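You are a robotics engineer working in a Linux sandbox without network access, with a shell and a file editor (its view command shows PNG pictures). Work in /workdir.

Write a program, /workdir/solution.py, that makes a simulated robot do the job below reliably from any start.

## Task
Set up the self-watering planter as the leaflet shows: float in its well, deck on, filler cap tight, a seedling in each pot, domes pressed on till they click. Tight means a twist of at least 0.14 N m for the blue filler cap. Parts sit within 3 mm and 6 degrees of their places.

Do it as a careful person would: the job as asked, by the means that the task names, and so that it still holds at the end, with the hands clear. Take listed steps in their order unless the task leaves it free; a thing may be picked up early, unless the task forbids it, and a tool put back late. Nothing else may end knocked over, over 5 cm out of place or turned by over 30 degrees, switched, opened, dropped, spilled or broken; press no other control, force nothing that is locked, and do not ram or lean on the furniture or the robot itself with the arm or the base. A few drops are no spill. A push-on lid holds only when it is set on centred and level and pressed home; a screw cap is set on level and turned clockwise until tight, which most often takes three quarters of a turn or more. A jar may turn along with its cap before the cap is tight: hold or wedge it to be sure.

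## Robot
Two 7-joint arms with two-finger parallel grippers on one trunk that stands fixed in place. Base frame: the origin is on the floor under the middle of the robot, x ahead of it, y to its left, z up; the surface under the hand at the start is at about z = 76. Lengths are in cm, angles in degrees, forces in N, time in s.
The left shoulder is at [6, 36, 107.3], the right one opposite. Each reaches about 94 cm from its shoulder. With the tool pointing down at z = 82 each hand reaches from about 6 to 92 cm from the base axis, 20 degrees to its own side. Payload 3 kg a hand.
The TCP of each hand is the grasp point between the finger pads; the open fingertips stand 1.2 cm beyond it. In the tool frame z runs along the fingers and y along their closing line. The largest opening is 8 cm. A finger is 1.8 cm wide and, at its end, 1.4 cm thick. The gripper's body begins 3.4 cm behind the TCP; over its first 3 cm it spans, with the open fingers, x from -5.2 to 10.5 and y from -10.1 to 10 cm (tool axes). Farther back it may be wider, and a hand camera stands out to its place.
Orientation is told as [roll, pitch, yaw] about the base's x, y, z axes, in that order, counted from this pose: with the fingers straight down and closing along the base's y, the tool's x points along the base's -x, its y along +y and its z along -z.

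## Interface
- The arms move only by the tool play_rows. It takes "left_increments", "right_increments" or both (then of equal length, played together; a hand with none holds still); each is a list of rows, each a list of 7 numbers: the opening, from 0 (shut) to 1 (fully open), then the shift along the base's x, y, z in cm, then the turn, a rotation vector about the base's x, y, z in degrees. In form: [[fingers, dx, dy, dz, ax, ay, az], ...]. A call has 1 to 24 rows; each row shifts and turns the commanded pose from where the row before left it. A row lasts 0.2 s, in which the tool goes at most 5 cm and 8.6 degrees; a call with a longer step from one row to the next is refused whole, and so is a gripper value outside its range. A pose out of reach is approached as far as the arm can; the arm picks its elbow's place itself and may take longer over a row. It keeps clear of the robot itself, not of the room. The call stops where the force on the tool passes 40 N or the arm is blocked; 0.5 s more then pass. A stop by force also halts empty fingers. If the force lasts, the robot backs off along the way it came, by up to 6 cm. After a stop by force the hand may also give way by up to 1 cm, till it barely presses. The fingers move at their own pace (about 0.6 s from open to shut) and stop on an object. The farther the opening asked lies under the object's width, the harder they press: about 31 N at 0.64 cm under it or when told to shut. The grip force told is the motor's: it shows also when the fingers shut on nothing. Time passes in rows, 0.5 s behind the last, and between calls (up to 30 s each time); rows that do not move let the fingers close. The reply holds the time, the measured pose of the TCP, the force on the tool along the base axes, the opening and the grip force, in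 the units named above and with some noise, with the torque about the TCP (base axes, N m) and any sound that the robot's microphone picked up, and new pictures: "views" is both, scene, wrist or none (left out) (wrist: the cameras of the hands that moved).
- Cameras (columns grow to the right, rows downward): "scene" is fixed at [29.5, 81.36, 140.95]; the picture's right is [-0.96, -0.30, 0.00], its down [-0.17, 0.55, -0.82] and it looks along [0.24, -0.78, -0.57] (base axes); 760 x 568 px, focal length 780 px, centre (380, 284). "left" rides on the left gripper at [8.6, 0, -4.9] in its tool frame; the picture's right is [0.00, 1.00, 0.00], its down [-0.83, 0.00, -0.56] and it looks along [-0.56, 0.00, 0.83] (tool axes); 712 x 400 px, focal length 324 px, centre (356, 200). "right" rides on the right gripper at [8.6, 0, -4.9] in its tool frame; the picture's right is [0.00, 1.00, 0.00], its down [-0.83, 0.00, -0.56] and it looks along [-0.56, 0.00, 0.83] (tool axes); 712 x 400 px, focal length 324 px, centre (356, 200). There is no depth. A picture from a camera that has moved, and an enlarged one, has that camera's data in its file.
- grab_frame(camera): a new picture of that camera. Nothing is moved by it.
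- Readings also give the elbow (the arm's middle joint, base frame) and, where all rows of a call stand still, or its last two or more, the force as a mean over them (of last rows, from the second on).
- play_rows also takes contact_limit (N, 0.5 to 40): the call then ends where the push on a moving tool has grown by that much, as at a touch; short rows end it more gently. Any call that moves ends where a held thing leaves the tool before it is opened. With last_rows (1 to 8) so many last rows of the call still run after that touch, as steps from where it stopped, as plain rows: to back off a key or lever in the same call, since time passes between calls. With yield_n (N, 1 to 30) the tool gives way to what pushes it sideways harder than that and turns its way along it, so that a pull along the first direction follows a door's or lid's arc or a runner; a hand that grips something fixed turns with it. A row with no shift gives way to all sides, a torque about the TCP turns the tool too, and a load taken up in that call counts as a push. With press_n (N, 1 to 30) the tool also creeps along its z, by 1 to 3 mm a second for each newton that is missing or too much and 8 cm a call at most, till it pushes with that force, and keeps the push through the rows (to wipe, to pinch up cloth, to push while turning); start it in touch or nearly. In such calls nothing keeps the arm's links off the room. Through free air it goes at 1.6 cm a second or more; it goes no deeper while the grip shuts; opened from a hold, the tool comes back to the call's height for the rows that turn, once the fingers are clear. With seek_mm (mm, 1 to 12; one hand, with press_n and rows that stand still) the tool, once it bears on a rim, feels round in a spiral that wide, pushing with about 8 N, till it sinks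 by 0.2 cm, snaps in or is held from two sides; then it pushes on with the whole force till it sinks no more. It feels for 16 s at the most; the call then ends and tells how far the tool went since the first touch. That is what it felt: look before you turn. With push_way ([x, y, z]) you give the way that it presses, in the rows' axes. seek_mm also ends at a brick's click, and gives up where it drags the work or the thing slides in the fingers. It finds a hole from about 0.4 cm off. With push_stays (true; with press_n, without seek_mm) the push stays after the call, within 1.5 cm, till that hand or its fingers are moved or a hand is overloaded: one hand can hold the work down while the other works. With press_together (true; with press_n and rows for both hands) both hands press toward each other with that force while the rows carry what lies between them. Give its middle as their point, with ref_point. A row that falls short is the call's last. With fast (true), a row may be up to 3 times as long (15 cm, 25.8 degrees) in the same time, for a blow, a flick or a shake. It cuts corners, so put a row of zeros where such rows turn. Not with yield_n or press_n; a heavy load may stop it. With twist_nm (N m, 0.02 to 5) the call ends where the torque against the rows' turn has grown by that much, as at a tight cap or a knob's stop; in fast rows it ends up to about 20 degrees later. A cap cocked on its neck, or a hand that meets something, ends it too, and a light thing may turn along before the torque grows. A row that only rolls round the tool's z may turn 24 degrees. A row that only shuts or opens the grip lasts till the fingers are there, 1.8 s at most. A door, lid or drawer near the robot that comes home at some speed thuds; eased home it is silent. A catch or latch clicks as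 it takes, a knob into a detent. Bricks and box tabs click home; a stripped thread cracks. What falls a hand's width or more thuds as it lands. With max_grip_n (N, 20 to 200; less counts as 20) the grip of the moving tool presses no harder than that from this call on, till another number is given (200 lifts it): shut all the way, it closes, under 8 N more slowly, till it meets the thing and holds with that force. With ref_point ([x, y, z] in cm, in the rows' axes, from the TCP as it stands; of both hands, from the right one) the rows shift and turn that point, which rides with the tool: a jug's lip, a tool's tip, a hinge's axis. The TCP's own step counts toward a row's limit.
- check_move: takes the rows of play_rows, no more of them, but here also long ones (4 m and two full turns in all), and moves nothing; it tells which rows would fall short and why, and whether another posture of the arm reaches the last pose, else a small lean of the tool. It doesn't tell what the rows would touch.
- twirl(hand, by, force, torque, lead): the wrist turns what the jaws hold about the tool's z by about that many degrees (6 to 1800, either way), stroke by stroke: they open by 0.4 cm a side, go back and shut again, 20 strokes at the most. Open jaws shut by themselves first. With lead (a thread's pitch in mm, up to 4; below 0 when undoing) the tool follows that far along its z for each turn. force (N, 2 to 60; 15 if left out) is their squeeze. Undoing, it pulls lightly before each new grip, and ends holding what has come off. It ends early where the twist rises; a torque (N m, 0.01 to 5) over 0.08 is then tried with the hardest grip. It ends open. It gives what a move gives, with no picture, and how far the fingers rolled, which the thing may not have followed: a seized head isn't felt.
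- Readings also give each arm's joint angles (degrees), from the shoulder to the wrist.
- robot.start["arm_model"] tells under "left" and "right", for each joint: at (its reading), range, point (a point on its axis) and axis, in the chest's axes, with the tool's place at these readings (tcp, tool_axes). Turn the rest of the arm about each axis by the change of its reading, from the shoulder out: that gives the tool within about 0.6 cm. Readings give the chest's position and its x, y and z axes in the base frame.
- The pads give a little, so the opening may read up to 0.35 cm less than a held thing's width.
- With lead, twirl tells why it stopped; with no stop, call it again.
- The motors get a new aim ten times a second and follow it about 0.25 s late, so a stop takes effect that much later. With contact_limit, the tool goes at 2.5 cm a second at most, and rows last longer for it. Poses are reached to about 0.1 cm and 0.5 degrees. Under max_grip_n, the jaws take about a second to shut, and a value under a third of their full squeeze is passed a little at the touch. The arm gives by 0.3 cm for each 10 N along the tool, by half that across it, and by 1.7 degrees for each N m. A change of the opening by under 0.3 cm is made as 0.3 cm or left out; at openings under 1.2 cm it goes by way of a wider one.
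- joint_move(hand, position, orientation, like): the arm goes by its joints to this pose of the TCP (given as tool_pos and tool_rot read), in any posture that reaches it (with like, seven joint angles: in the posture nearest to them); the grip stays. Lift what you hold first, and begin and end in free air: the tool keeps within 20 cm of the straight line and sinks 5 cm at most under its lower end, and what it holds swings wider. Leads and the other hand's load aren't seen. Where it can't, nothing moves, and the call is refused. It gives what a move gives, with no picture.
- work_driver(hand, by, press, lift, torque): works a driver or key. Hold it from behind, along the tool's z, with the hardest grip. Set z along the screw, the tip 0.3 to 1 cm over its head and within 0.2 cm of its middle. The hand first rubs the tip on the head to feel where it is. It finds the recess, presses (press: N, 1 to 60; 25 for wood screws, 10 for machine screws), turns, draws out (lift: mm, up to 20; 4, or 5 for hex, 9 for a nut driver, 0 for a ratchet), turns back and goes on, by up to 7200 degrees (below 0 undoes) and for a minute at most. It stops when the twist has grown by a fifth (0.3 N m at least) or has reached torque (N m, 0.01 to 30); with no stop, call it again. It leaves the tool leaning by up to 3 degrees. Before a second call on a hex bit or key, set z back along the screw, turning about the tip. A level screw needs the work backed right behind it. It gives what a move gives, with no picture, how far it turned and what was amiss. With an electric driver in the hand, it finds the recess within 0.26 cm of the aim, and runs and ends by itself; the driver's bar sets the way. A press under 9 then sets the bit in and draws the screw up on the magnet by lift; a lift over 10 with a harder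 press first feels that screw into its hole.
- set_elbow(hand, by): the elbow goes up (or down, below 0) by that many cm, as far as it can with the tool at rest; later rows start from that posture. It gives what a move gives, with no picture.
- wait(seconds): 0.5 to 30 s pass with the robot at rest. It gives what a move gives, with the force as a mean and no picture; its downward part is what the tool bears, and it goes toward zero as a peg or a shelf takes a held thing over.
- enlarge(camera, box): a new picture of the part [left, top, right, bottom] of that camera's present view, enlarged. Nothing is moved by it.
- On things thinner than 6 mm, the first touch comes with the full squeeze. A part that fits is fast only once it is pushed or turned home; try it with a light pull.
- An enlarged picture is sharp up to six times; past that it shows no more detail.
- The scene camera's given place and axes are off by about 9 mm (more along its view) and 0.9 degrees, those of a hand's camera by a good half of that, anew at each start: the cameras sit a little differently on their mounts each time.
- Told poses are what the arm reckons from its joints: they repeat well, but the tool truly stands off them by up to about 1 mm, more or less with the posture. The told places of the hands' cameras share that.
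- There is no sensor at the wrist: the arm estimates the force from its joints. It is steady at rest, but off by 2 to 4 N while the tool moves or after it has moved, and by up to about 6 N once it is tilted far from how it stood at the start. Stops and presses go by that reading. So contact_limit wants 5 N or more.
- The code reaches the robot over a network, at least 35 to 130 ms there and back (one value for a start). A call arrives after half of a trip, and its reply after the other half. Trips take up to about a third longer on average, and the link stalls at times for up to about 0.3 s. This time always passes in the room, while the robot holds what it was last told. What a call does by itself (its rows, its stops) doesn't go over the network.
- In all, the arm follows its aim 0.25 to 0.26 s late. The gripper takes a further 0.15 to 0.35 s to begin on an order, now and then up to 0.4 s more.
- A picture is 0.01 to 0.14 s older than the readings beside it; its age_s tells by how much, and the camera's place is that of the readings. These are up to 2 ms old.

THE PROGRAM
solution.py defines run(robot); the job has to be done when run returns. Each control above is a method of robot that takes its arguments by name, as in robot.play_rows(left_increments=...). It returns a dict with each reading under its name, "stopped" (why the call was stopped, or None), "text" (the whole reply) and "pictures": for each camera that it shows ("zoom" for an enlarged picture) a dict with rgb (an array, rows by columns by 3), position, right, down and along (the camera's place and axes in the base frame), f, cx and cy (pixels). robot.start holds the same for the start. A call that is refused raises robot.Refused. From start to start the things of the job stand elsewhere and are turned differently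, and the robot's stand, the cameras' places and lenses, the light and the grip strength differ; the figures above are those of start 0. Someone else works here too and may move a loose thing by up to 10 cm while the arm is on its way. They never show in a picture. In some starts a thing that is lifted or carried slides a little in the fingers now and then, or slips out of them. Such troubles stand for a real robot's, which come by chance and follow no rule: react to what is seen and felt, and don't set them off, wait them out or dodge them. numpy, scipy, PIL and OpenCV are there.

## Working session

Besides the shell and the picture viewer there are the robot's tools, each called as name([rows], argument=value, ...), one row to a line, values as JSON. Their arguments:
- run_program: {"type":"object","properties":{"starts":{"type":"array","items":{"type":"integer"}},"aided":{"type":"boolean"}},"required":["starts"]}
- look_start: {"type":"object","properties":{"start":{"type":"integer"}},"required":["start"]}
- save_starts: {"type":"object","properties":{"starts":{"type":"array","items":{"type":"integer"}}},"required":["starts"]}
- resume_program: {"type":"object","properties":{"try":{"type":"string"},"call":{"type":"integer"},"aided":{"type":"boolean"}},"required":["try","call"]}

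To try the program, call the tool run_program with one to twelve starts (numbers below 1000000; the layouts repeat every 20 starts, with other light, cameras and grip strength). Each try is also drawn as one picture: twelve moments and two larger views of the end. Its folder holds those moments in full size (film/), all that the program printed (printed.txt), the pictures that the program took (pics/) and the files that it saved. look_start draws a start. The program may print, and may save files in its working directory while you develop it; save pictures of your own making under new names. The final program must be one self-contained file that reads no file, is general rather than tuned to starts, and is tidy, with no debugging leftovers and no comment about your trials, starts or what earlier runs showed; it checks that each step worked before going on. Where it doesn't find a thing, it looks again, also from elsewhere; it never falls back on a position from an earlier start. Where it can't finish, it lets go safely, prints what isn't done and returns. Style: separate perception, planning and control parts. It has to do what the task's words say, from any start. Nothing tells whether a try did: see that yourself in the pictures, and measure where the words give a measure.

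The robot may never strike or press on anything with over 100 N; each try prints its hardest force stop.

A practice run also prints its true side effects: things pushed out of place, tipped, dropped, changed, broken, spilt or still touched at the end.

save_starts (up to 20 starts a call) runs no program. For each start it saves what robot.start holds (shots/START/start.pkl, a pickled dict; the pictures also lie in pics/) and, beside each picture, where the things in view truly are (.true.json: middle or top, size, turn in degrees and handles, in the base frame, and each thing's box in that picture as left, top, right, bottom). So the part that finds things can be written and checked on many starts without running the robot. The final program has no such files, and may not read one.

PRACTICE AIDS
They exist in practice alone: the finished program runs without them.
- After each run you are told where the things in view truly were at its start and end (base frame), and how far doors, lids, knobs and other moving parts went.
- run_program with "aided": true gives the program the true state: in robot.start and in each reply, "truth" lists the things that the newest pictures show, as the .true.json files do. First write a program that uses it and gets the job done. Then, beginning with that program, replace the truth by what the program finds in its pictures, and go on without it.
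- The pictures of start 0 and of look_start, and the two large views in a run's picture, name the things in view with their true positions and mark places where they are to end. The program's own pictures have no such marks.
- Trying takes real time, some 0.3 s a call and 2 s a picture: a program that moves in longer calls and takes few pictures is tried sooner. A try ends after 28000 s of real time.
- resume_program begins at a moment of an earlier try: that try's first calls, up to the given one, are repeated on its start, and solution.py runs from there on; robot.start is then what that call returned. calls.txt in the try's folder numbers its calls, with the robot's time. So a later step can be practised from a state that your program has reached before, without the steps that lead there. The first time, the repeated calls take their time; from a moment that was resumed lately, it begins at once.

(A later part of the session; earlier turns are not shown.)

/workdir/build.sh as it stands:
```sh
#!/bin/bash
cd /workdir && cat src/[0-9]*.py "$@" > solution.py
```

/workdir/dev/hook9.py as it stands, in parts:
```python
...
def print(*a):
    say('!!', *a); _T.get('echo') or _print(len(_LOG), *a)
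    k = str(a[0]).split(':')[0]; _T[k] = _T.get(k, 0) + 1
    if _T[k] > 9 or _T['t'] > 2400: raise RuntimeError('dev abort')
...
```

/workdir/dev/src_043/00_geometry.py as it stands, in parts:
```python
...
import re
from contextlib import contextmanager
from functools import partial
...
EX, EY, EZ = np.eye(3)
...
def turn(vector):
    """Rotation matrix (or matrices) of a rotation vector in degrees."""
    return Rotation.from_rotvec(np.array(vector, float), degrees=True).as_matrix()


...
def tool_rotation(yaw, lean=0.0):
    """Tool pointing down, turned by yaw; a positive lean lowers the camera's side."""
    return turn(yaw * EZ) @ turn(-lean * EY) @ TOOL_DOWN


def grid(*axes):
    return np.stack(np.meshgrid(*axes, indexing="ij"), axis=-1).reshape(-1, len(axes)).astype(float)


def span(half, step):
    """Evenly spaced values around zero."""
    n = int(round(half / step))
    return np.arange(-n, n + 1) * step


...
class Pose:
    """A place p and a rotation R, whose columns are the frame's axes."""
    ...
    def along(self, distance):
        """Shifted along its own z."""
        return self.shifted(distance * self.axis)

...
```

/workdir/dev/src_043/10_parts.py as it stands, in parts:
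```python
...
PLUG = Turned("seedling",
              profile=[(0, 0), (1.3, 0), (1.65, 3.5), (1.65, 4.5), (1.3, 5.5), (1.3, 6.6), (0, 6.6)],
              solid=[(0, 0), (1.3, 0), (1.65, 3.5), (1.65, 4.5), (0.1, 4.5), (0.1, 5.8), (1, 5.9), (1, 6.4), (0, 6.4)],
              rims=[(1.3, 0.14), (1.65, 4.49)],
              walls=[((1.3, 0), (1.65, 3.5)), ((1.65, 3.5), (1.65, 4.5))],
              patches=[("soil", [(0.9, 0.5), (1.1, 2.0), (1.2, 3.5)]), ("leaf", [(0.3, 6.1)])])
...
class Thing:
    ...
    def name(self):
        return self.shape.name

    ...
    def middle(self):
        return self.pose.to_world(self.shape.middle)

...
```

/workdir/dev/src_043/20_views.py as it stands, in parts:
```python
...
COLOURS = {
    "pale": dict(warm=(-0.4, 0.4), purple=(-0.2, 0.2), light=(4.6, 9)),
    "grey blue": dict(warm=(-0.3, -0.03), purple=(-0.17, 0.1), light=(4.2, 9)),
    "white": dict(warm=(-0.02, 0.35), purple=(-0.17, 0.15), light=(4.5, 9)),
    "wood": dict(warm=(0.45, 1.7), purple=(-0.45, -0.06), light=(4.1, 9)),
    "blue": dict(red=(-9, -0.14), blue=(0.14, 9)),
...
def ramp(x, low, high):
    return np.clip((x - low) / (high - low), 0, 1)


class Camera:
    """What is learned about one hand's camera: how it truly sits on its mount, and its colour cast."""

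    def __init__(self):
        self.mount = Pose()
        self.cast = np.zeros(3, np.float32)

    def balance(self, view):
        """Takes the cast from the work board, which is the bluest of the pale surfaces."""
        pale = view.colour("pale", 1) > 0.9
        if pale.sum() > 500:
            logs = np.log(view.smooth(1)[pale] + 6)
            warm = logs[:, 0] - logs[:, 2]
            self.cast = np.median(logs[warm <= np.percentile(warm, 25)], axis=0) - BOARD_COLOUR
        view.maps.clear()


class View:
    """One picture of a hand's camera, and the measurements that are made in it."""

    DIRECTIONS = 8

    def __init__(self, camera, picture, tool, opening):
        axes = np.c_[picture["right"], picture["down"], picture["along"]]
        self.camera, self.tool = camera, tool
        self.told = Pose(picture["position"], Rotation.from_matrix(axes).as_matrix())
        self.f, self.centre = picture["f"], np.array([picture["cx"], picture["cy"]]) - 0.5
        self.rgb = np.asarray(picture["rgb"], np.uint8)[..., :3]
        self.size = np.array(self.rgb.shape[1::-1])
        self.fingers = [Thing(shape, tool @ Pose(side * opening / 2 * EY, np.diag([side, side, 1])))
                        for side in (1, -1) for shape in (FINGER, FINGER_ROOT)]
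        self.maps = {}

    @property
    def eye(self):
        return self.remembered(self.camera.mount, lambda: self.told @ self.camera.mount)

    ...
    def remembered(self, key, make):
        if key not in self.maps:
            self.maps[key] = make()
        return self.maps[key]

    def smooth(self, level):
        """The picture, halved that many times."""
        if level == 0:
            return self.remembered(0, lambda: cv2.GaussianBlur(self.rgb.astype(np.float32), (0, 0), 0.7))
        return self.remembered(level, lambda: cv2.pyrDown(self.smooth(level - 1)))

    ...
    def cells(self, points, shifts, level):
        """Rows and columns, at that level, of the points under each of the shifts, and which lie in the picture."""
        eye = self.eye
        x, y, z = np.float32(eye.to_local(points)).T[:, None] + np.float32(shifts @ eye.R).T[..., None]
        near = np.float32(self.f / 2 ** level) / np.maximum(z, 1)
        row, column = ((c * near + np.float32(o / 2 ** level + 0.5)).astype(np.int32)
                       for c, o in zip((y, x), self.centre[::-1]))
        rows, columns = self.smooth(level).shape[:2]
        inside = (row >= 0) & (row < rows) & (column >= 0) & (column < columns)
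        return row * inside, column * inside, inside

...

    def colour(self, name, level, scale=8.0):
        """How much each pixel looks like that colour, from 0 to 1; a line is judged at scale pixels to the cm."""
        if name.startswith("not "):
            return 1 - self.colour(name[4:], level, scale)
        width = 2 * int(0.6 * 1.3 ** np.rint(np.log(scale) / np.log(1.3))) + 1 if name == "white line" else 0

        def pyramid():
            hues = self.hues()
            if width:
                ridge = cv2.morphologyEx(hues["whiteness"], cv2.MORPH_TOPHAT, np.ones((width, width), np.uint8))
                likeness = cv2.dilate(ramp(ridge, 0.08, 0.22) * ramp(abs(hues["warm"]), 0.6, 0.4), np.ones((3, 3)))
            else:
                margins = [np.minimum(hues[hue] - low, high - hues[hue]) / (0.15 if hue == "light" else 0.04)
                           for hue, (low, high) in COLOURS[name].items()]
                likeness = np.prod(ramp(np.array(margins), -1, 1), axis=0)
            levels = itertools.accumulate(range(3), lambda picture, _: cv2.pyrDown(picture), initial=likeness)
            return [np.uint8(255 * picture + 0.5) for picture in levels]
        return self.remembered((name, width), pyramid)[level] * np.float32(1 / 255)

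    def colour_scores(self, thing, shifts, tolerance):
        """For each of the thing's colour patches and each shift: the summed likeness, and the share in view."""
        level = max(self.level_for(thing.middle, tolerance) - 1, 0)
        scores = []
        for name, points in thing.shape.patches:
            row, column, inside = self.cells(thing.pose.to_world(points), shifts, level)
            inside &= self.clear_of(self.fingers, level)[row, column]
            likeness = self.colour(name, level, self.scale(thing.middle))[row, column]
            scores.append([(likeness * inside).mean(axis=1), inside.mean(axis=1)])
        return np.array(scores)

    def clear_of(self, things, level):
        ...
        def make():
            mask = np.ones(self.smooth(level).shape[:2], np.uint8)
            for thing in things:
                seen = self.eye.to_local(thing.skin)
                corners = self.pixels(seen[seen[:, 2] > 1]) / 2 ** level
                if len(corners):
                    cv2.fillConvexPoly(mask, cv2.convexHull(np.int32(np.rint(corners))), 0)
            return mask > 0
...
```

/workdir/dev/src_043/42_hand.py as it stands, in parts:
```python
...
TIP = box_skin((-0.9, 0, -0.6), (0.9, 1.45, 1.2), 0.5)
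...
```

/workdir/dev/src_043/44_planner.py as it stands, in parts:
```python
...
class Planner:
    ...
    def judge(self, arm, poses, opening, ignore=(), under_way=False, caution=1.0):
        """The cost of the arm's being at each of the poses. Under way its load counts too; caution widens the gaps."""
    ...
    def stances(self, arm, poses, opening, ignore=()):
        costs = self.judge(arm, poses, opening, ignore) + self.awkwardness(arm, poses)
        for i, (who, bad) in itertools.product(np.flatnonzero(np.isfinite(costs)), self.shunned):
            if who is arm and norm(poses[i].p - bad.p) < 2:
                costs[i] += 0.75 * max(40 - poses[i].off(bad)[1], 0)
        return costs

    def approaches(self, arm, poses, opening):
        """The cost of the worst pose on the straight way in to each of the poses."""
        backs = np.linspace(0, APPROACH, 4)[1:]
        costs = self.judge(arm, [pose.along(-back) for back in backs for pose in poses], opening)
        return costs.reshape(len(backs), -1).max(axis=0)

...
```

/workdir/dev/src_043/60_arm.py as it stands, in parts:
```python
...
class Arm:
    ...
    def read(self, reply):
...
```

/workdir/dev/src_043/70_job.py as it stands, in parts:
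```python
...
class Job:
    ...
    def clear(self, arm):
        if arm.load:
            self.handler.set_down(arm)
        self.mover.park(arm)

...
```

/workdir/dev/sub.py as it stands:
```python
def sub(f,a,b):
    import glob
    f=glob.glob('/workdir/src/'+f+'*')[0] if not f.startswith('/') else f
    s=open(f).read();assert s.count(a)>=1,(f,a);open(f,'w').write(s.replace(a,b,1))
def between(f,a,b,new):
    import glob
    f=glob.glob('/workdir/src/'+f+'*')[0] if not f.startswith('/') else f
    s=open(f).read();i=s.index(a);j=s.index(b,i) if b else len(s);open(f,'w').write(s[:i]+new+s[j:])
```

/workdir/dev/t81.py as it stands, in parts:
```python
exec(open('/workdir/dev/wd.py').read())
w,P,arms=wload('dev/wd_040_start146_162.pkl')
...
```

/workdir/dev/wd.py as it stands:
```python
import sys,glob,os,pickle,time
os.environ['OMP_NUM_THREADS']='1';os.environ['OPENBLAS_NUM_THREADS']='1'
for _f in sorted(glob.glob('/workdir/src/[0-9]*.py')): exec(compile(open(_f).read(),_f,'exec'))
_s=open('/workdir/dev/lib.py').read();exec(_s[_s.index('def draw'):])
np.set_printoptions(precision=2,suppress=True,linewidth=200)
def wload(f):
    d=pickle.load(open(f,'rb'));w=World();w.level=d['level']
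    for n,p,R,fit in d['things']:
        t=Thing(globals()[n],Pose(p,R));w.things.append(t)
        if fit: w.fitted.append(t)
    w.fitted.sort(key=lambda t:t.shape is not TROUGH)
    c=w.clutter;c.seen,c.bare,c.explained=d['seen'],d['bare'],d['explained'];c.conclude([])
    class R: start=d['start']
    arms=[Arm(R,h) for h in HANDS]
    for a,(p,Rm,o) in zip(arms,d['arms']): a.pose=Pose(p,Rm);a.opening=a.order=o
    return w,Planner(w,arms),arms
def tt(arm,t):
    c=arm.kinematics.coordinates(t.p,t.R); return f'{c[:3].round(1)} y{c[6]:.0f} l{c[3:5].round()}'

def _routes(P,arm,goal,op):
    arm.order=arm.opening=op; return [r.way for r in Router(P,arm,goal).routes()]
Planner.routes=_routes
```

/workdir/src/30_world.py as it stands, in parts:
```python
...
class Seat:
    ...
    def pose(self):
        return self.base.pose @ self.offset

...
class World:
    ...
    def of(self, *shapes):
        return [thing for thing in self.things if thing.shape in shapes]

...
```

```bash
cd /workdir && sed -n '/^class Board/,/^class Thing/p' src/10_parts.py | head -70; cat > dev/t84.py <<'E'
exec(open('/workdir/dev/wd.py').read())
w,P,arms=wload('dev/wd_043_start18_506.pkl')
t=max(w.of(PLUG),key=lambda t:t.middle[0]);print(t.middle,t.pose.axis)
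tip=np.array([73.29,1.86,77.99]);ahead=np.array([.15,.99,0])
G=grid(span(45, 15), span(45, 15), (0,), range(0, 360, 15))
rotations = [turn(lean) @ tool_rotation(yaw) for *lean, yaw in G]
tools = [Pose(tip + abs(R[2, :2]) @ TIP.max(axis=0)[:2] * EZ, R).along(-1.2) for R in rotations]
sh=np.outer((0, *range(3, 13)), ahead)
for arm in arms:
    c=P.stances(arm,tools,0)
    for i in np.argsort(c)[:10]:
        print(arm.hand,G[i],round(c[i],1),P.judge(arm,list(map(tools[i].shifted,sh)),0,[t]).round(0),P.approaches(arm,[tools[i]],0))
E
python dev/t84.py
```

```text
class Board(Shape):
    HALF, THICKNESS, RIM = (30.0, 10.0), 1.1, 0.22

    def __init__(self):
        (x, y), top = self.HALF, self.THICKNESS
        super().__init__("work board", (-x, -y, 0), (x, y, top))
        self.edges = rectangle(x - self.RIM, y - self.RIM, top)
        inside, around = rectangle(x - 1.2, y - 1.2, top, 3.0)[0], rectangle(x + 1.2, y + 1.2, top, 3.0)[0]
        self.patches = [("grey blue", inside), ("not wood", inside), ("not grey blue", around)]


class Leaflet(Shape):
    """A sheet that leans back on a prop: its foot along x at -y, its top edge at RIDGE_Y."""

    HALF, HEIGHT, RIDGE_Y = (21.0, 9.65), 26.5, 5.4

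    def __init__(self):
        (x, y), top = self.HALF, self.HEIGHT
        super().__init__("leaflet", (-x, -y, 0), (x, y, top))
        corners = [(x, -y, 0), (-x, -y, 0), (-x, self.RIDGE_Y, top), (x, self.RIDGE_Y, top)]
        self.edges = joined(line(corners[i - 1], corners[i], 1.0) for i in range(4))
        across, up = span(19, 3.8), np.linspace(0.04, 0.96, 9)
        face, around = grid(across, up), np.vstack([grid((-23, 23), up), grid(across, (-0.08, 1.08))])
        self.patches = [(colour, np.c_[at[:, 0], (y + self.RIDGE_Y) * at[:, 1] - y, top * at[:, 1]])
                        for colour, at in (("pale", face), ("not pale", around))]

    def distance(self, points):
        y = self.HALF[1]
        face = (points + y * EY) @ unit([0, -self.HEIGHT, y + self.RIDGE_Y])
        return np.maximum(face, super().distance(points))


TROUGH, DECK, STAND, BOARD, LEAFLET = Trough(), Deck(), Stand(), Board(), Leaflet()

FLOAT = Turned("float",
               profile=[(0, 0), (0.85, 0), (0.85, 2.25), (0.19, 2.25), (0.19, 4.67), (0.4, 4.67), (0.4, 5.6), (0, 5.6)],
               solid=[(0, 0.15), (0.85, 0.15), (0.85, 2.25), (0.19, 2.25), (0.19, 4.7), (0.39, 4.7), (0.39, 5.53),
                      (0, 5.53)],
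               rims=[(0.85, 0.15), (0.85, 2.25), (0.39, 4.69), (0.39, 5.53)],
               walls=[((0.85, 0), (0.85, 2.25)), ((0.19, 2.25), (0.19, 4.67)), ((0.4, 4.67), (0.4, 5.6))],
               patches=[("red", [(0.1, 4.8), (0.1, 5.3), (0.01, 4.0)])])
CAP = Cap("filler cap",
          profile=[(0, 1.25), (1.35, 1.25), (1.35, 0), (1.65, 0), (1.65, 1.5), (0, 1.5)],
          solid=[(0, 0.03), (1.6, 0.03), (1.6, 1.3), (1.45, 1.48), (0, 1.48)],
          rims=[(1.62, 0.02), (1.28, 0.02)],
          walls=[((1.65, 0.1), (1.65, 1.2))],
          patches=[("blue", [(0.4, 1.5), (1.2, 1.5)])])
POT = Turned("pot",
             profile=[(0, 0), (1.64, 0), (2.08, 3), (2.35, 3), (2.35, 4), (1.83, 4), (1.42, 0.4), (0, 0.4)],
             rims=[(1.64, 0), (2.35, 3), (2.35, 4), (1.83, 4)],
             walls=[((1.64, 0), (2.08, 3)), ((2.35, 3), (2.35, 4))],
             patches=[("clay", [(2.1, 4), (2.1, 3.3), (1.6, 1.8), (1.3, 0.5)])])
PLUG = Turned("seedling",
              profile=[(0, 0), (1.3, 0), (1.65, 3.5), (1.65, 4.5), (1.3, 5.5), (1.3, 6.6), (0, 6.6)],
              solid=[(0, 0), (1.3, 0), (1.65, 3.5), (1.65, 4.5), (0.1, 4.5), (0.1, 5.8), (1, 5.9), (1, 6.4), (0, 6.4)],
              rims=[(1.3, 0.14), (1.65, 4.49)],
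              walls=[((1.3, 0), (1.65, 3.5)), ((1.65, 3.5), (1.65, 4.5))],
              patches=[("soil", [(0.9, 0.5), (1.1, 2.0), (1.2, 3.5)]), ("leaf", [(0.3, 6.1)])])
DOME = Turned("dome",
              profile=[(2.15, 0), (2.41, 0), (2.41, 0.5), (2.34, 3.0), (1.7, 3.9), (0.5, 4.45), (0.5, 4.7), (0, 4.7),
                       (0, 4.3), (1.6, 3.8), (2.15, 2.9)],
              solid=[(2.15, 0), (2.41, 0), (2.41, 0.5), (2.15, 0.5)],
              rims=[(2.14, 0), (2.42, 0), (2.42, 0.5), (2.14, 0.5), (0.5, 4.62)],
              walls=[((2.35, 1.2), (2.35, 2.9))],
              patches=[("white line", [(2.25, 0.25)]), ("white line", [(0.1, 4.6)])])


class Thing:
[74.13  7.47 78.69] [-0.15 -0.97  0.17]
left [-45. -45.   0.   0.] inf [inf inf inf inf inf inf inf inf inf inf inf] [inf]
left [-45. -45.   0.  15.] inf [inf inf inf inf inf inf inf inf inf inf inf] [inf]
left [-45. -45.   0.  30.] inf [inf inf inf inf inf inf inf inf inf inf inf] [inf]
left [-45. -45.   0.  45.] inf [inf inf inf inf inf inf inf inf inf inf inf] [inf]
left [-45. -45.   0.  60.] inf [inf inf inf inf inf inf inf inf inf inf inf] [inf]
left [-45. -45.   0.  75.] inf [inf inf inf inf inf inf inf inf inf inf inf] [inf]
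left [-45. -45.   0.  90.] inf [inf inf inf inf inf inf inf inf inf inf inf] [inf]
left [-45. -45.   0. 105.] inf [inf inf inf inf inf inf inf inf inf inf inf] [inf]
left [-45. -45.   0. 120.] inf [inf inf inf inf inf inf inf inf inf inf inf] [inf]
left [-45. -45.   0. 135.] inf [inf inf inf inf inf inf inf inf inf inf inf] [inf]
right [15. 15.  0. 15.] 8.5 [ 7. inf inf inf inf inf inf inf inf inf inf] [inf]
right [ 15.  15.   0. 225.] 15.0 [ 9. inf inf inf inf inf inf inf inf inf inf] [inf]
right [ 45.  30.   0. 240.] inf [inf inf inf inf inf inf inf inf inf inf inf] [inf]
right [ 45.  30.   0. 255.] inf [inf inf inf inf inf inf inf inf inf inf inf] [inf]
right [ 45.  30.   0. 270.] inf [inf inf inf inf inf inf inf inf inf inf inf] [inf]
right [ 45.  30.   0. 285.] inf [inf inf inf inf inf inf inf inf inf inf inf] [inf]
right [ 45.  30.   0. 300.] inf [inf inf inf inf inf inf inf inf inf inf inf] [inf]
right [ 45.  30.   0. 315.] inf [inf inf inf inf inf inf inf inf inf inf inf] [inf]
right [ 45.  30.   0. 330.] inf [inf inf inf inf inf inf inf inf inf inf inf] [inf]
right [ 45.  30.   0. 345.] inf [inf inf inf inf inf inf inf inf inf inf inf] [inf]
```

```bash
cd /workdir && ./build.sh dev/hook.py && python -c "import solution" && df -h /workdir | tail -1 && du -sh runs
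```

```text
/dev/vda        252G   14G   68G  17% /
12G	runs
```

run_program(starts=[160,161,162,163,164,165,166,167,168,169])

```text
start 160: the program ran to its end; ended at 923 s after 491 calls; force stops 0; side effects: none; picture: runs/045_start160/film.png
truly, at the start (base frame, cm): white planter trough middle [51.3, 5.0, 80.0], turned -90.0 degrees; cork float middle [71.0, -14.3, 78.8], turned -167.0 degrees; green planter deck middle [62.3, 5.0, 79.3], turned -90.0 degrees; small clay pot middle [48.1, 32.7, 79.1], turned -141.0 degrees; basil seedling plug middle [48.1, 22.5, 80.4], turned -80.0 degrees; small clay pot middle [55.4, 33.2, 79.1], turned -166.0 degrees; basil seedling plug middle [56.5, 24.0, 80.4], turned -90.0 degrees; small clay pot middle [63.7, 31.2, 79.1], turned -90.0 degrees; basil seedling plug middle [62.3, 25.2, 80.4], turned 123.0 degrees; clear dome middle [49.3, -21.2, 79.4], turned -90.0 degrees; clear dome middle [63.6, -13.0, 79.4], turned 180.0 degrees; clear dome middle [56.2, -14.0, 79.4], turned 150.0 degrees; blue filler cap middle [70.7, -23.1, 76.7], turned -70.0 degrees; soda bottle middle [82.0, -16.0, 85.7], turned 90.0 degrees; planter leaflet middle [76.4, 25.6, 89.3], turned -90.0 degrees; soda siphon stand middle [86.3, -3.0, 98.0], turned -90.0 degrees
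truly, at the end (base frame, cm): white planter trough middle [51.4, 4.9, 80.0], turned -90.0 degrees; green planter deck middle [51.4, 4.9, 83.4], turned -90.0 degrees; small clay pot middle [51.3, 13.6, 81.9], turned -124.0 degrees; basil seedling plug middle [51.3, 0.8, 83.6], turned -81.0 degrees; small clay pot middle [51.4, 7.3, 81.9], turned 179.0 degrees; basil seedling plug middle [51.2, 13.7, 83.6], turned -90.0 degrees; small clay pot middle [51.4, 0.8, 81.9], turned -61.0 degrees; basil seedling plug middle [51.3, 7.3, 83.6], turned 123.0 degrees; clear dome middle [51.3, 13.6, 86.3], turned -90.0 degrees; clear dome middle [51.4, 0.8, 86.3], turned -134.0 degrees; clear dome middle [51.4, 7.3, 86.3], turned 135.0 degrees; blue filler cap middle [51.4, -5.5, 84.1], turned -70.0 degrees; lighter trigger middle [51.6, 70.5, 78.8], slid to -0.0 (shut 0.0, open 0.3); music box lid middle [56.8, -73.0, 84.0], turned to -0.0 degrees (shut 0.0, open 100.0); coffee pot middle [57.0, -36.3, 80.5], turned 90.0 degrees; candle snuffer middle [57.7, 66.3, 78.2], turned -92.0 degrees
truly, parts that move: soda stand head slides from 0 (shut) to 150 (open) mm: 0 at the start, 0 to 0 on the way, 0 at the end; coffee mill crank turns from 0 (shut) to 360 (open) degrees: 0 at the start, 0 to 0 on the way, 0 at the end; lighter trigger slides from 0 (shut) to 3 (open) mm: -0 at the start, -0 to -0 on the way, -0 at the end; music box lid turns from 0 (shut) to 100 (open) degrees: -0 at the start, -0 to -0 on the way, -0 at the end
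491 The planter is set up.
calls 491 pictures 114 sim 923 real 1921 cpu 138

start 161: the program ran to its end; ended at 919 s after 492 calls; force stops 0; side effects: none; picture: runs/045_start161/film.png
truly, at the start (base frame, cm): white planter trough middle [51.3, -10.0, 80.0], turned -90.0 degrees; cork float middle [72.0, -14.1, 78.8], turned 16.0 degrees; green planter deck middle [62.3, -10.0, 79.3], turned -90.0 degrees; small clay pot middle [47.6, 16.7, 79.1], turned -144.0 degrees; basil seedling plug middle [49.3, 9.0, 80.4], turned -90.0 degrees; small clay pot middle [56.0, 19.7, 79.1], turned -81.0 degrees; basil seedling plug middle [54.7, 9.3, 80.4], turned 149.0 degrees; small clay pot middle [63.7, 16.2, 79.1], turned -90.0 degrees; basil seedling plug middle [63.7, 9.0, 80.4], turned -90.0 degrees; clear dome middle [44.8, -29.5, 79.0], turned -100.0 degrees; clear dome middle [70.2, -33.4, 78.3], turned -105.0 degrees; clear dome middle [60.2, -35.4, 79.4], turned -23.0 degrees; blue filler cap middle [53.4, -36.4, 77.8], turned 23.0 degrees; coffee pot middle [57.0, -51.3, 80.5], turned 90.0 degrees; planter leaflet middle [76.4, 10.6, 89.3], turned -90.0 degrees; soda bottle middle [82.0, -31.0, 85.7], turned 90.0 degrees
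truly, at the end (base frame, cm): white planter trough middle [51.4, -9.8, 80.0], turned -90.0 degrees; green planter deck middle [51.3, -9.7, 83.4], turned -90.0 degrees; small clay pot middle [51.3, -1.0, 81.9], turned -129.0 degrees; basil seedling plug middle [51.3, -7.2, 83.6], turned -82.0 degrees; small clay pot middle [51.2, -7.3, 81.9], turned -61.0 degrees; basil seedling plug middle [51.2, -1.0, 83.6], turned 147.0 degrees; small clay pot middle [51.2, -13.7, 81.9], turned -119.0 degrees; basil seedling plug middle [51.1, -13.8, 83.6], turned -90.0 degrees; clear dome middle [51.2, -7.3, 86.3], turned -154.0 degrees; clear dome middle [51.2, -13.7, 86.3], turned -74.0 degrees; clear dome middle [51.3, -1.0, 86.3], turned 21.0 degrees; blue filler cap middle [51.3, -20.1, 84.1], turned 23.0 degrees; lighter trigger middle [51.5, 55.6, 78.8], slid to -0.0 (shut 0.0, open 0.3); candle lighter middle [51.3, 54.1, 77.2], turned -100.0 degrees; coffee pot middle [57.0, -51.3, 80.5], turned 90.0 degrees; candle snuffer middle [57.7, 51.3, 78.2], turned -92.0 degrees
truly, parts that move: lighter trigger slides from 0 (shut) to 3 (open) mm: -0 at the start, -0 to -0 on the way, -0 at the end; soda stand head slides from 0 (shut) to 150 (open) mm: 0 at the start, 0 to 0 on the way, 0 at the end; coffee mill crank turns from 0 (shut) to 360 (open) degrees: 0 at the start, 0 to 0 on the way, 0 at the end; soda siphon stand gas button slides from 0 (shut) to 6 (open) mm: -0 at the start, -0 to -0 on the way, -0 at the end
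492 The planter is set up.
calls 492 pictures 114 sim 919 real 1936 cpu 163

start 162: the simulator could not run this start; take another

start 163: the program did not end by itself; ended at 116 s after 102 calls; force stops 0; side effects: none; picture: runs/045_start163/film.png
truly, at the start (base frame, cm): white planter trough middle [56.1, -10.3, 80.0], turned -90.0 degrees; cork float middle [74.8, -14.1, 78.8], turned 162.0 degrees; green planter deck middle [67.1, -10.2, 79.3], turned -90.0 degrees; small clay pot middle [53.2, 18.3, 79.1], turned -19.0 degrees; basil seedling plug middle [54.0, 8.7, 80.4], turned -90.0 degrees; small clay pot middle [61.1, 16.0, 79.1], turned -90.0 degrees; basil seedling plug middle [61.2, 8.8, 80.4], turned -90.0 degrees; small clay pot middle [68.3, 16.0, 79.1], turned -90.0 degrees; basil seedling plug middle [68.4, 8.8, 80.4], turned -90.0 degrees; clear dome middle [56.1, -32.5, 79.4], turned -23.0 degrees; clear dome middle [64.6, -31.8, 79.4], turned -121.0 degrees; clear dome middle [73.9, -33.8, 78.9], turned -160.0 degrees; blue filler cap middle [73.8, -22.3, 76.7], turned 101.0 degrees; potting work board middle [61.3, -10.2, 77.1], turned -90.0 degrees; planter leaflet middle [81.4, 10.6, 89.3], turned -90.0 degrees; soda stand head middle [88.0, -18.0, 114.5], slid to 0.0 (shut 0.0, open 15.0)
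truly, at the end (base frame, cm): white planter trough middle [56.1, -10.3, 80.0], turned -90.0 degrees; cork float middle [74.8, -14.1, 78.8], turned 162.0 degrees; green planter deck middle [67.1, -10.2, 79.3], turned -90.0 degrees; small clay pot middle [53.2, 18.3, 79.1], turned -19.0 degrees; basil seedling plug middle [54.0, 8.7, 80.4], turned -90.0 degrees; small clay pot middle [61.1, 16.0, 79.1], turned -90.0 degrees; basil seedling plug middle [61.2, 8.8, 80.4], turned -90.0 degrees; small clay pot middle [68.3, 16.0, 79.1], turned -90.0 degrees; basil seedling plug middle [68.4, 8.8, 80.4], turned -90.0 degrees; clear dome middle [56.1, -32.5, 79.4], turned -23.0 degrees; clear dome middle [64.6, -31.8, 79.4], turned -121.0 degrees; clear dome middle [73.9, -33.8, 78.9], turned -160.0 degrees; blue filler cap middle [73.8, -22.3, 76.7], turned 101.0 degrees; lighter trigger middle [56.5, 55.6, 78.8], slid to -0.0 (shut 0.0, open 0.3); candle lighter middle [56.3, 54.1, 77.2], turned -100.0 degrees; coffee pot middle [62.0, -51.3, 80.5], turned 90.0 degrees
truly, parts that move: soda stand head slides from 0 (shut) to 150 (open) mm: 0 at the start, 0 to 0 on the way, 0 at the end; lighter trigger slides from 0 (shut) to 3 (open) mm: -0 at the start, -0 to -0 on the way, -0 at the end; soda siphon stand gas button slides from 0 (shut) to 6 (open) mm: -0 at the start, -0 to -0 on the way, -0 at the end; coffee mill crank turns from 0 (shut) to 360 (open) degrees: 0 at the start, 0 to 0 on the way, 0 at the end

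start 164: the program ran to its end; ended at 1062 s after 608 calls; force stops 0; side effects: none; picture: runs/045_start164/film.png
truly, at the start (base frame, cm): white planter trough middle [52.4, 0.7, 80.0], turned 90.0 degrees; cork float middle [62.6, -29.9, 79.9], turned -48.0 degrees; green planter deck middle [67.3, 0.0, 79.3], turned -90.0 degrees; small clay pot middle [51.7, 33.7, 78.0], turned -156.0 degrees; basil seedling plug middle [45.8, 23.4, 77.6], turned 68.0 degrees; small clay pot middle [58.7, 34.3, 78.0], turned -4.0 degrees; basil seedling plug middle [63.3, 16.6, 80.4], turned 178.0 degrees; small clay pot middle [68.7, 26.2, 79.1], turned -90.0 degrees; basil seedling plug middle [61.5, 24.9, 80.4], turned -11.0 degrees; clear dome middle [49.6, -27.3, 79.0], turned 34.0 degrees; clear dome middle [76.0, -30.5, 78.3], turned -135.0 degrees; clear dome middle [75.8, -12.6, 78.3], turned 56.0 degrees; blue filler cap middle [72.1, -20.2, 77.6], turned 126.0 degrees; planter leaflet middle [81.4, 20.6, 89.3], turned -90.0 degrees; soda stand head middle [88.0, -8.0, 114.5], slid to 0.0 (shut 0.0, open 15.0); potting work board middle [61.5, 0.0, 77.1], turned -90.0 degrees
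truly, at the end (base frame, cm): white planter trough middle [55.5, 0.8, 80.0], turned 90.0 degrees; green planter deck middle [55.5, 0.8, 83.4], turned 90.0 degrees; small clay pot middle [55.5, -1.5, 81.9], turned 34.0 degrees; basil seedling plug middle [55.5, 4.9, 83.6], turned -30.0 degrees; small clay pot middle [55.6, 4.8, 81.9], turned 39.0 degrees; basil seedling plug middle [55.5, -8.0, 83.6], turned -166.0 degrees; small clay pot middle [55.6, -8.0, 81.9], turned -91.0 degrees; basil seedling plug middle [55.4, -1.5, 83.6], turned -11.0 degrees; clear dome middle [55.6, -8.0, 86.3], turned 34.0 degrees; clear dome middle [55.6, 4.8, 86.3], turned -46.0 degrees; clear dome middle [55.5, -1.5, 86.3], turned 11.0 degrees; blue filler cap middle [55.6, 11.2, 84.1], turned -79.0 degrees; lighter trigger middle [56.6, 65.5, 78.8], slid to -0.0 (shut 0.0, open 0.3); candle lighter middle [56.3, 64.1, 77.2], turned -100.0 degrees; coffee pot middle [62.0, -41.3, 80.5], turned 90.0 degrees; candle snuffer middle [62.7, 61.3, 78.2], turned -92.0 degrees
truly, parts that move: soda stand head slides from 0 (shut) to 150 (open) mm: 0 at the start, 0 to 0 on the way, 0 at the end; lighter trigger slides from 0 (shut) to 3 (open) mm: -0 at the start, -0 to -0 on the way, -0 at the end; soda siphon stand gas button slides from 0 (shut) to 6 (open) mm: -0 at the start, -0 to -0 on the way, -0 at the end; coffee mill crank turns from 0 (shut) to 360 (open) degrees: 0 at the start, 0 to 0 on the way, 0 at the end
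608 The planter is set up.
calls 608 pictures 136 sim 1062 real 2083 cpu 158

start 165: the program ran to its end; ended at 888 s after 513 calls; force stops 0; side effects: none; picture: runs/045_start165/film.png
truly, at the start (base frame, cm): white planter trough middle [61.3, 10.0, 80.0], turned -90.0 degrees; cork float middle [80.6, -6.2, 78.8], turned 119.0 degrees; green planter deck middle [72.3, 10.0, 79.3], turned -90.0 degrees; small clay pot middle [52.7, 31.7, 78.0], turned -82.0 degrees; basil seedling plug middle [60.4, 26.6, 80.4], turned -96.0 degrees; small clay pot middle [66.5, 36.2, 79.1], turned -90.0 degrees; basil seedling plug middle [66.9, 30.6, 80.4], turned 11.0 degrees; small clay pot middle [73.7, 36.2, 79.1], turned -90.0 degrees; basil seedling plug middle [73.7, 29.0, 80.4], turned -90.0 degrees; clear dome middle [54.7, -20.6, 78.9], turned -110.0 degrees; clear dome middle [67.0, -12.1, 79.4], turned -10.0 degrees; clear dome middle [73.4, -6.8, 79.4], turned -85.0 degrees; blue filler cap middle [78.5, 2.0, 76.7], turned 92.0 degrees; coffee pot middle [67.0, -31.3, 80.5], turned 90.0 degrees; soda bottle middle [92.0, -11.0, 85.7], turned 90.0 degrees; potting work board middle [66.5, 10.0, 77.1], turned -90.0 degrees
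truly, at the end (base frame, cm): white planter trough middle [61.4, 10.0, 80.0], turned -90.0 degrees; green planter deck middle [61.3, 9.9, 83.4], turned -90.0 degrees; small clay pot middle [61.3, 5.9, 81.9], turned -63.0 degrees; basil seedling plug middle [61.2, 6.0, 83.6], turned -65.0 degrees; small clay pot middle [61.4, 18.8, 81.9], turned -44.0 degrees; basil seedling plug middle [61.4, 18.9, 83.6], turned 15.0 degrees; small clay pot middle [61.2, 12.3, 81.9], turned -120.0 degrees; basil seedling plug middle [61.1, 12.3, 83.6], turned -75.0 degrees; clear dome middle [61.2, 12.3, 86.3], turned -156.0 degrees; clear dome middle [61.3, 5.9, 86.3], turned 50.0 degrees; clear dome middle [61.4, 18.8, 86.3], turned -103.0 degrees; blue filler cap middle [61.3, -0.5, 84.1], turned -117.0 degrees; music box lid middle [66.8, -68.0, 84.0], turned to -0.0 degrees (shut 0.0, open 100.0); lighter trigger middle [61.5, 75.6, 78.8], slid to -0.0 (shut 0.0, open 0.3)
truly, parts that move: music box lid turns from 0 (shut) to 100 (open) degrees: -0 at the start, -0 to -0 on the way, -0 at the end; soda siphon stand gas button slides from 0 (shut) to 6 (open) mm: -0 at the start, -0 to -0 on the way, -0 at the end; soda stand head slides from 0 (shut) to 150 (open) mm: 0 at the start, 0 to 0 on the way, 0 at the end; coffee mill crank turns from 0 (shut) to 360 (open) degrees: 0 at the start, 0 to 0 on the way, 0 at the end; lighter trigger slides from 0 (shut) to 3 (open) mm: -0 at the start, -0 to -0 on the way, -0 at the end
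513 The planter is set up.
calls 513 pictures 119 sim 888 real 1955 cpu 149

start 166: the simulator could not run this start; take another

start 167: the simulator could not run this start; take another

start 168: the simulator could not run this start; take another

start 169: the simulator could not run this start; take another
```

```bash
cd /workdir; free -m; dmesg 2>/dev/null | grep -i -E 'oom|killed' | tail -20 | cut -c1-250; ls runs | grep 045; cat runs/045_start163/printed.txt; tail -3 runs/045_start163/calls.txt; for s in 162 166 167 168 169; do echo $s; ls runs/045_start$s 2>/dev/null; ls runs/045_start$s/pics 2>/dev/null | wc -l; done; ps aux --sort=-rss | head -5 | cut -c1-200
```

```text
               total        used        free      shared  buff/cache   available
Mem:            3984         328        3698          13         162        3656
Swap:              0           0           0
045_start160
045_start161
045_start162
045_start163
045_start164
045_start165
045_start166
045_start167
045_start168
045_start169
100 109.4 s grab_frame
101 114.8 s play_rows
102 115.9 s play_rows
162
pics
printed.txt
solution.py
78
166
pics
printed.txt
solution.py
78
167
pics
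printed.txt
solution.py
78
168
pics
printed.txt
solution.py
78
169
pics
printed.txt
solution.py
78
USER       PID %CPU %MEM    VSZ   RSS TTY      STAT START   TIME COMMAND
root         1  0.4  0.3  67272 14312 ?        S<Ll Jan03   3:21 /process_api --firecracker-init --addr 0.0.0.0:2024 --max-ws-buffer-size 32768 --block-local-connections --log-vsock-port 5002 --contro
agent    10576  0.0  0.1   7112  4240 ?        R    08:49   0:00 ps aux --sort=-rss
agent    10578  0.0  0.0   7696  3448 ?        S    08:49   0:00 cut -c1-200
```

```bash
cd /workdir && grep -n 'maps\|remembered\|smooth(' src/* | cut -c1-170 && python - <<'E'
exec(open('/workdir/dev/sub.py').read())
sub('20','''class Camera:
    """What is learned''','''class Store:
    """Keeps the arrays that were used last, up to that many bytes."""

    def __init__(self, room):
        self.room, self.arrays = room, OrderedDict()

    def get(self, key, make):
        if key not in self.arrays:
            self.arrays[key] = make()
            self.room -= self.arrays[key].nbytes
            while self.room < 0:
                self.room += self.arrays.popitem(last=False)[1].nbytes
        self.arrays.move_to_end(key)
        return self.arrays[key]


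class Camera:
    """What is learned''')
sub('20',"        view.maps.clear()\n","")
sub('20',"    DIRECTIONS = 8\n","    DIRECTIONS = 8\n    maps = Store(110e6)\n")
sub('20',"        self.maps = {}\n","")
sub('20',"        return self.remembered(self.camera.mount, lambda: self.told @ self.camera.mount)","        return self.told @ self.camera.mount")
sub('20','''        if key not in self.maps:
            self.maps[key] = make()
        return self.maps[key]
''','''        return self.maps.get((self, key), make)

    def shape(self, level):
        """Rows and columns of the picture when it is halved that many times."""
        return tuple(-(-n // 2 ** level) for n in self.rgb.shape[:2])
''')
sub('20',"rows, columns = self.smooth(level).shape[:2]","rows, columns = self.shape(level)")
sub('20',"np.ones(self.smooth(level).shape[:2], np.uint8)","np.ones(self.shape(level), np.uint8)")
between('20','''    def colour(self, name, level, scale=8.0):''','''    def colour_scores''','''    def likeness(self, name, width, level):
        """How much each pixel looks like that colour, or like a white line of that width (0 to 255)."""
        def make():
            if level:
                return cv2.pyrDown(self.likeness(name, width, level - 1))
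            hues = self.hues()
            if width:
                ridge = cv2.morphologyEx(hues["whiteness"], cv2.MORPH_TOPHAT, np.ones((width, width), np.uint8))
                share = cv2.dilate(ramp(ridge, 0.08, 0.22) * ramp(abs(hues["warm"]), 0.6, 0.4), np.ones((3, 3)))
            else:
                margins = [np.minimum(hues[hue] - low, high - hues[hue]) / (0.15 if hue == "light" else 0.04)
                           for hue, (low, high) in COLOURS[name].items()]
                share = np.prod(ramp(np.array(margins), -1, 1), axis=0)
            return np.uint8(255 * share + 0.5)
        return self.remembered((name, width, level, *self.camera.cast), make)

    def colour(self, name, level, scale=8.0):
        """The likeness, from 0 to 1, to a colour or to all others ("not"); a line is judged at scale pixels a cm."""
        if name.startswith("not "):
            return 1 - self.colour(name[4:], level, scale)
        width = 2 * int(0.6 * 1.3 ** np.rint(np.log(scale) / np.log(1.3))) + 1 if name == "white line" else 0
        return self.likeness(name, width, level) * np.float32(1 / 255)

''')
sub('00',"from contextlib","from collections import OrderedDict\nfrom contextlib")
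E
sed -i '/^def sizes/,/^after(Clutter/d' dev/t85.py; python dev/t85.py 045_start165
```

```text
src/20_views.py:39:            logs = np.log(view.smooth(1)[pale] + 6)
src/20_views.py:42:        view.maps.clear()
src/20_views.py:59:        self.maps = {}
src/20_views.py:63:        return self.remembered(self.camera.mount, lambda: self.told @ self.camera.mount)
src/20_views.py:98:    def remembered(self, key, make):
src/20_views.py:99:        if key not in self.maps:
src/20_views.py:100:            self.maps[key] = make()
src/20_views.py:101:        return self.maps[key]
src/20_views.py:103:    def smooth(self, level):
src/20_views.py:106:            return self.remembered(0, lambda: cv2.GaussianBlur(self.rgb.astype(np.float32), (0, 0), 0.7))
src/20_views.py:107:        return self.remembered(level, lambda: cv2.pyrDown(self.smooth(level - 1)))
src/20_views.py:118:            taps.append(cv2.remap(self.smooth(level), at, None, cv2.INTER_LINEAR, borderMode=cv2.BORDER_REPLICATE))
src/20_views.py:134:            picture = self.smooth(level)
src/20_views.py:149:        return self.remembered(("edges", level), make)
src/20_views.py:158:        rows, columns = self.smooth(level).shape[:2]
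src/20_views.py:176:        unclipped = ramp(self.smooth(0).min(axis=2, keepdims=True), 240, 215)
src/20_views.py:177:        r, g, b = np.moveaxis(np.log(self.smooth(0) + 6) - self.camera.cast * unclipped, 2, 0)
src/20_views.py:198:        return self.remembered((name, width), pyramid)[level] * np.float32(1 / 255)
src/20_views.py:214:            mask = np.ones(self.smooth(level).shape[:2], np.uint8)
src/20_views.py:221:        return self.remembered((level, *(thing.pose for thing in things)), make)
loaded 0 rss 90 peak 92 cpu 0
find the parts 0 rss 144 peak 147 cpu 0
before large 102 rss 214 peak 214 cpu 4
after large 102 rss 367 peak 367 cpu 58
sight pot 102 rss 350 peak 366 cpu 60
sight seedling 102 rss 350 peak 366 cpu 63
sight filler cap 102 rss 350 peak 366 cpu 64
sight float 102 rss 350 peak 366 cpu 69
sight dome 102 rss 354 peak 366 cpu 71
stand the trough firmly 102 rss 356 peak 370 cpu 74
put the float in its well 102 rss 356 peak 370 cpu 74
put the deck on 128 rss 358 peak 370 cpu 78
screw the filler cap tight 159 rss 354 peak 370 cpu 79
put pot 1 in 216 rss 356 peak 370 cpu 83
put pot 2 in 244 rss 361 peak 383 cpu 87
put pot 3 in 270 rss 363 peak 383 cpu 90
put seedling 1 in 319 rss 378 peak 398 cpu 96
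put seedling 2 in 343 rss 365 peak 415 cpu 101
put seedling 3 in 369 rss 363 peak 415 cpu 104
press dome 1 on 395 rss 384 peak 415 cpu 108
press dome 2 on 431 rss 370 peak 415 cpu 115
press dome 3 on 468 rss 374 peak 415 cpu 121
look it all over 505 rss 379 peak 415 cpu 126
clear the left hand 511 rss 381 peak 415 cpu 129
clear the right hand 513 rss 381 peak 415 cpu 129
end 513 rss 381 peak 415 cpu 129
```

```bash
cd /workdir && python dev/replay.py 045_start164 > /tmp/r.txt; diff <(grep -E 'large|parts|take|seen_in|!!' /tmp/r.txt | cut -c1-200) <(grep -E 'large|parts|take|seen_in|!!' runs/045_start164/trace.txt | cut -c1-200) | head -30; rm -rf runs/045_start16[26789]/pics; ./build.sh dev/hook.py; python -c "import solution"; awk 'length>120' src/*
```

```text
2,3c2,3
<   116 102   large [('work board', [61.7, 0.0, 76.4], 0.7, 90, 1), ('deck', [67.3, 0.0, 79.4], 0.69, -90, 0), ('trough', [52.4, 0.7, 80.0], 0.8, 90, 0), ('leaflet', [81.3, 20.6, 89.5], 0.8, -90, 0)]
<   116 102   parts pot [([68.7, 26.2, 79.0], 0.85, 0), ([58.8, 34.3, 78.0], 0.83, 79), ([51.7, 33.7, 78.0], 0.78, 79)] doubt
---
>   116 102   large [('work board', [61.7, 0.0, 76.5], 0.7, 90, 1), ('deck', [67.3, 0.0, 79.4], 0.69, -90, 0), ('trough', [52.4, 0.7, 80.0], 0.8, 90, 0), ('leaflet', [81.3, 20.6, 89.5], 0.8, -90, 0)]
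>   116 102   parts pot [([68.7, 26.2, 79.1], 0.84, 0), ([58.8, 34.3, 78.0], 0.83, 79), ([51.7, 33.7, 78.0], 0.79, 79)] doubt
6,7c6,7
<   116 102   parts float [([62.6, -29.9, 79.9], 0.75, 0)] doubt
<   116 102   parts dome [([75.8, -12.6, 78.4], 0.85, 0), ([76.0, -30.5, 78.3], 0.83, 0), ([49.6, -27.4, 79.1], 0.74, 18), ([65.4, -9.1, 81.4], 0.32, 74)] doubt
---
>   116 102   parts float [([62.6, -29.9, 79.9], 0.74, 0)] doubt
>   116 102   parts dome [([75.8, -12.6, 78.4], 0.85, 0), ([76.0, -30.5, 78.3], 0.83, 0), ([49.7, -27.3, 78.9], 0.83, 18), ([65.4, -9.1, 81.4], 0.31, 74)] doubt
10c10
<   205 157   seen_in float True [(0.59, 0.53, [-0.02, -0.0, -0.03], 0.4), (0.66, 0.61, [0.01, 0.02, 0.8], 5.6)]
---
>   205 157   seen_in float True [(0.59, 0.53, [-0.02, -0.0, -0.03], 0.4), (0.66, 0.61, [0.02, 0.01, 0.76], 5.5)]
12c12
<   255 185   seen_in deck True [(0.79, 0.8, [-0.0, -0.07, 0.01], 0.4), (0.79, 0.8, [-0.01, -0.1, 0.01], 2.4)]
---
>   255 185   seen_in deck True [(0.79, 0.8, [-0.0, -0.07, 0.01], 0.5), (0.79, 0.8, [-0.01, -0.1, 0.01], 2.4)]
14,33c14,37
<   316 219   seen_in filler cap True [(0.59, 0.54, [0.03, -0.07, 0.0], 0.5), (0.57, 0.52, [-0.06, -0.33, 0.02], 0.9)]
<   417 245   seen_in filler cap True [(0.76, 0.72, [0.0, -0.02, -0.57], 0.2), (0.76, 0.73, [0.01, -0.13, -0.45], 2.4)]
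<   417 245 take left pot w4.7 cost 3.5 [68.7 26.2 81.5] y-0 l[0. 0.] -> [55.4 -8.1 79.9] tilt 0>0
<   469 274   seen_in pot True [(0.77, 0.78, [0.04, -0.02, 0.01], 0.1), (0.78, 0.79, [0.08, -0.02, 0.02], 0.3)]
<   469 274 take left pot w4.7 cost 7.4 [51.2 35.3 78.5] y106 l[-37. -11.] -> [41.3 36.4 76.5] tilt 79>16
<   518 299 take left pot w4.7 cost 4.8 [41.2 36.5 80.5] y-0 l[0. 0.] -> [55.5 -1.6 79.9] tilt 0>0
<   570 328   seen_in pot True [(0.8, 0.82, [0.01, 0.04, 0.0], 0.0), (0.8, 0.82, [0.03, 0.08, 0.02], 0.3)]
<   570 328 take left pot w4.7 cost 8.7 [58.9 35.9 78.6] y-94 l[-19.   1.] -> [42.2 36.  76.5] tilt 79>16
<   609 352 take left pot w4.7 cost 4.1 [42.4 35.9 80.5] y-0 l[ 0. -0.] -> [55.5  4.8 79.9] tilt 0>0
```

```bash
cd /workdir && grep -E 'take|!!' /tmp/r.txt | cut -c1-130 | sed -n 4,16p; echo; grep -E 'take|!!' runs/045_start164/trace.txt | cut -c1-130 | sed -n 4,16p
```

```text
  255 185 take right filler cap w3.3 cost 11.6 [ 72.6 -20.1  78.5] y-1 l[ -0. -12.] -> [55.4 11.2 83.9] tilt 38>0
  417 245 take left pot w4.7 cost 3.5 [68.7 26.2 81.5] y-0 l[0. 0.] -> [55.4 -8.1 79.9] tilt 0>0
  469 274 take left pot w4.7 cost 7.4 [51.2 35.3 78.5] y106 l[-37. -11.] -> [41.3 36.4 76.5] tilt 79>16
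  518 299 take left pot w4.7 cost 4.8 [41.2 36.5 80.5] y-0 l[0. 0.] -> [55.5 -1.6 79.9] tilt 0>0
  570 328 take left pot w4.7 cost 8.7 [58.9 35.9 78.6] y-94 l[-19.   1.] -> [42.2 36.  76.5] tilt 79>16
  609 352 take left pot w4.7 cost 4.1 [42.4 35.9 80.5] y-0 l[ 0. -0.] -> [55.5  4.8 79.9] tilt 0>0
  650 377 take right seedling w3.3 cost 3.0 [63.3 16.6 82.1] y-15 l[-0.  0.] -> [55.4 -8.  80.3] tilt 0>0
  702 405 take left seedling w3.3 cost 2.8 [61.5 24.9 82.1] y-0 l[ 0. -0.] -> [55.5 -1.6 80.3] tilt 0>0
  753 434 take right seedling w3.3 cost 12.7 [44.9 23.5 78. ] y-2 l[ -1. -23.] -> [42.2 29.6 76.3] tilt 83>12
  792 456 !! To put seedling 3 in: the right arm did not get where it should: it fell short.
  793 458 !! To put seedling 3 in: the right arm did not get where it should: it fell short.
  794 460 !! To put seedling 3 in: the right arm did not get where it should: it fell short.
  794 462 !! To put seedling 3 in: the right arm did not get where it should: it fell short.

  255 185 take right filler cap w3.3 cost 11.6 [ 72.6 -20.1  78.5] y-1 l[ -0. -12.] -> [55.4 11.2 83.9] tilt 38>0
  417 243 take left pot w4.7 cost 3.5 [68.7 26.2 81.6] y-0 l[0. 0.] -> [55.4 -8.1 79.9] tilt 0>0
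  469 272 take left pot w4.7 cost 7.4 [51.2 35.3 78.5] y106 l[-37. -11.] -> [41.3 36.4 76.5] tilt 79>16
  518 297 take left pot w4.7 cost 4.8 [41.2 36.5 80.5] y-0 l[0. 0.] -> [55.5 -1.6 79.9] tilt 0>0
  570 326 take left pot w4.7 cost 8.7 [58.8 35.9 78.6] y-94 l[-19.   1.] -> [42.2 36.  76.5] tilt 79>16
  609 350 take left pot w4.7 cost 4.1 [42.4 35.9 80.5] y-0 l[ 0. -0.] -> [55.5  4.8 79.9] tilt 0>0
  650 375 take right seedling w3.3 cost 3.0 [63.3 16.6 82.1] y-15 l[-0.  0.] -> [55.4 -8.  80.3] tilt 0>0
  702 403 take left seedling w3.3 cost 2.8 [61.5 24.9 82.1] y-0 l[ 0. -0.] -> [55.5 -1.6 80.3] tilt 0>0
  753 432 take right seedling w3.3 cost 12.7 [44.9 23.5 78. ] y-2 l[ -1. -23.] -> [42.2 29.5 76.3] tilt 83>12
  800 459 take left seedling w3.3 cost 3.5 [42.2 29.5 81. ] y-0 l[0. 0.] -> [55.5  4.8 80.3] tilt 0>0
  856 488 take right dome w4.75 cost 1.7 [ 49.7 -27.3  79.3] y0 l[-0.  2.] -> [55.4 -8.  84. ] tilt 18>0
  920 526 take right dome w4.75 cost 7.4 [ 75.8 -12.6  78.7] y-0 l[  0. -10.] -> [55.4 -1.6 84. ] tilt 0>0
  981 562 take right dome w4.75 cost 8.1 [ 76.  -30.4  78.7] y-30 l[-10. -17.] -> [55.5  4.8 84. ] tilt 0>0
```

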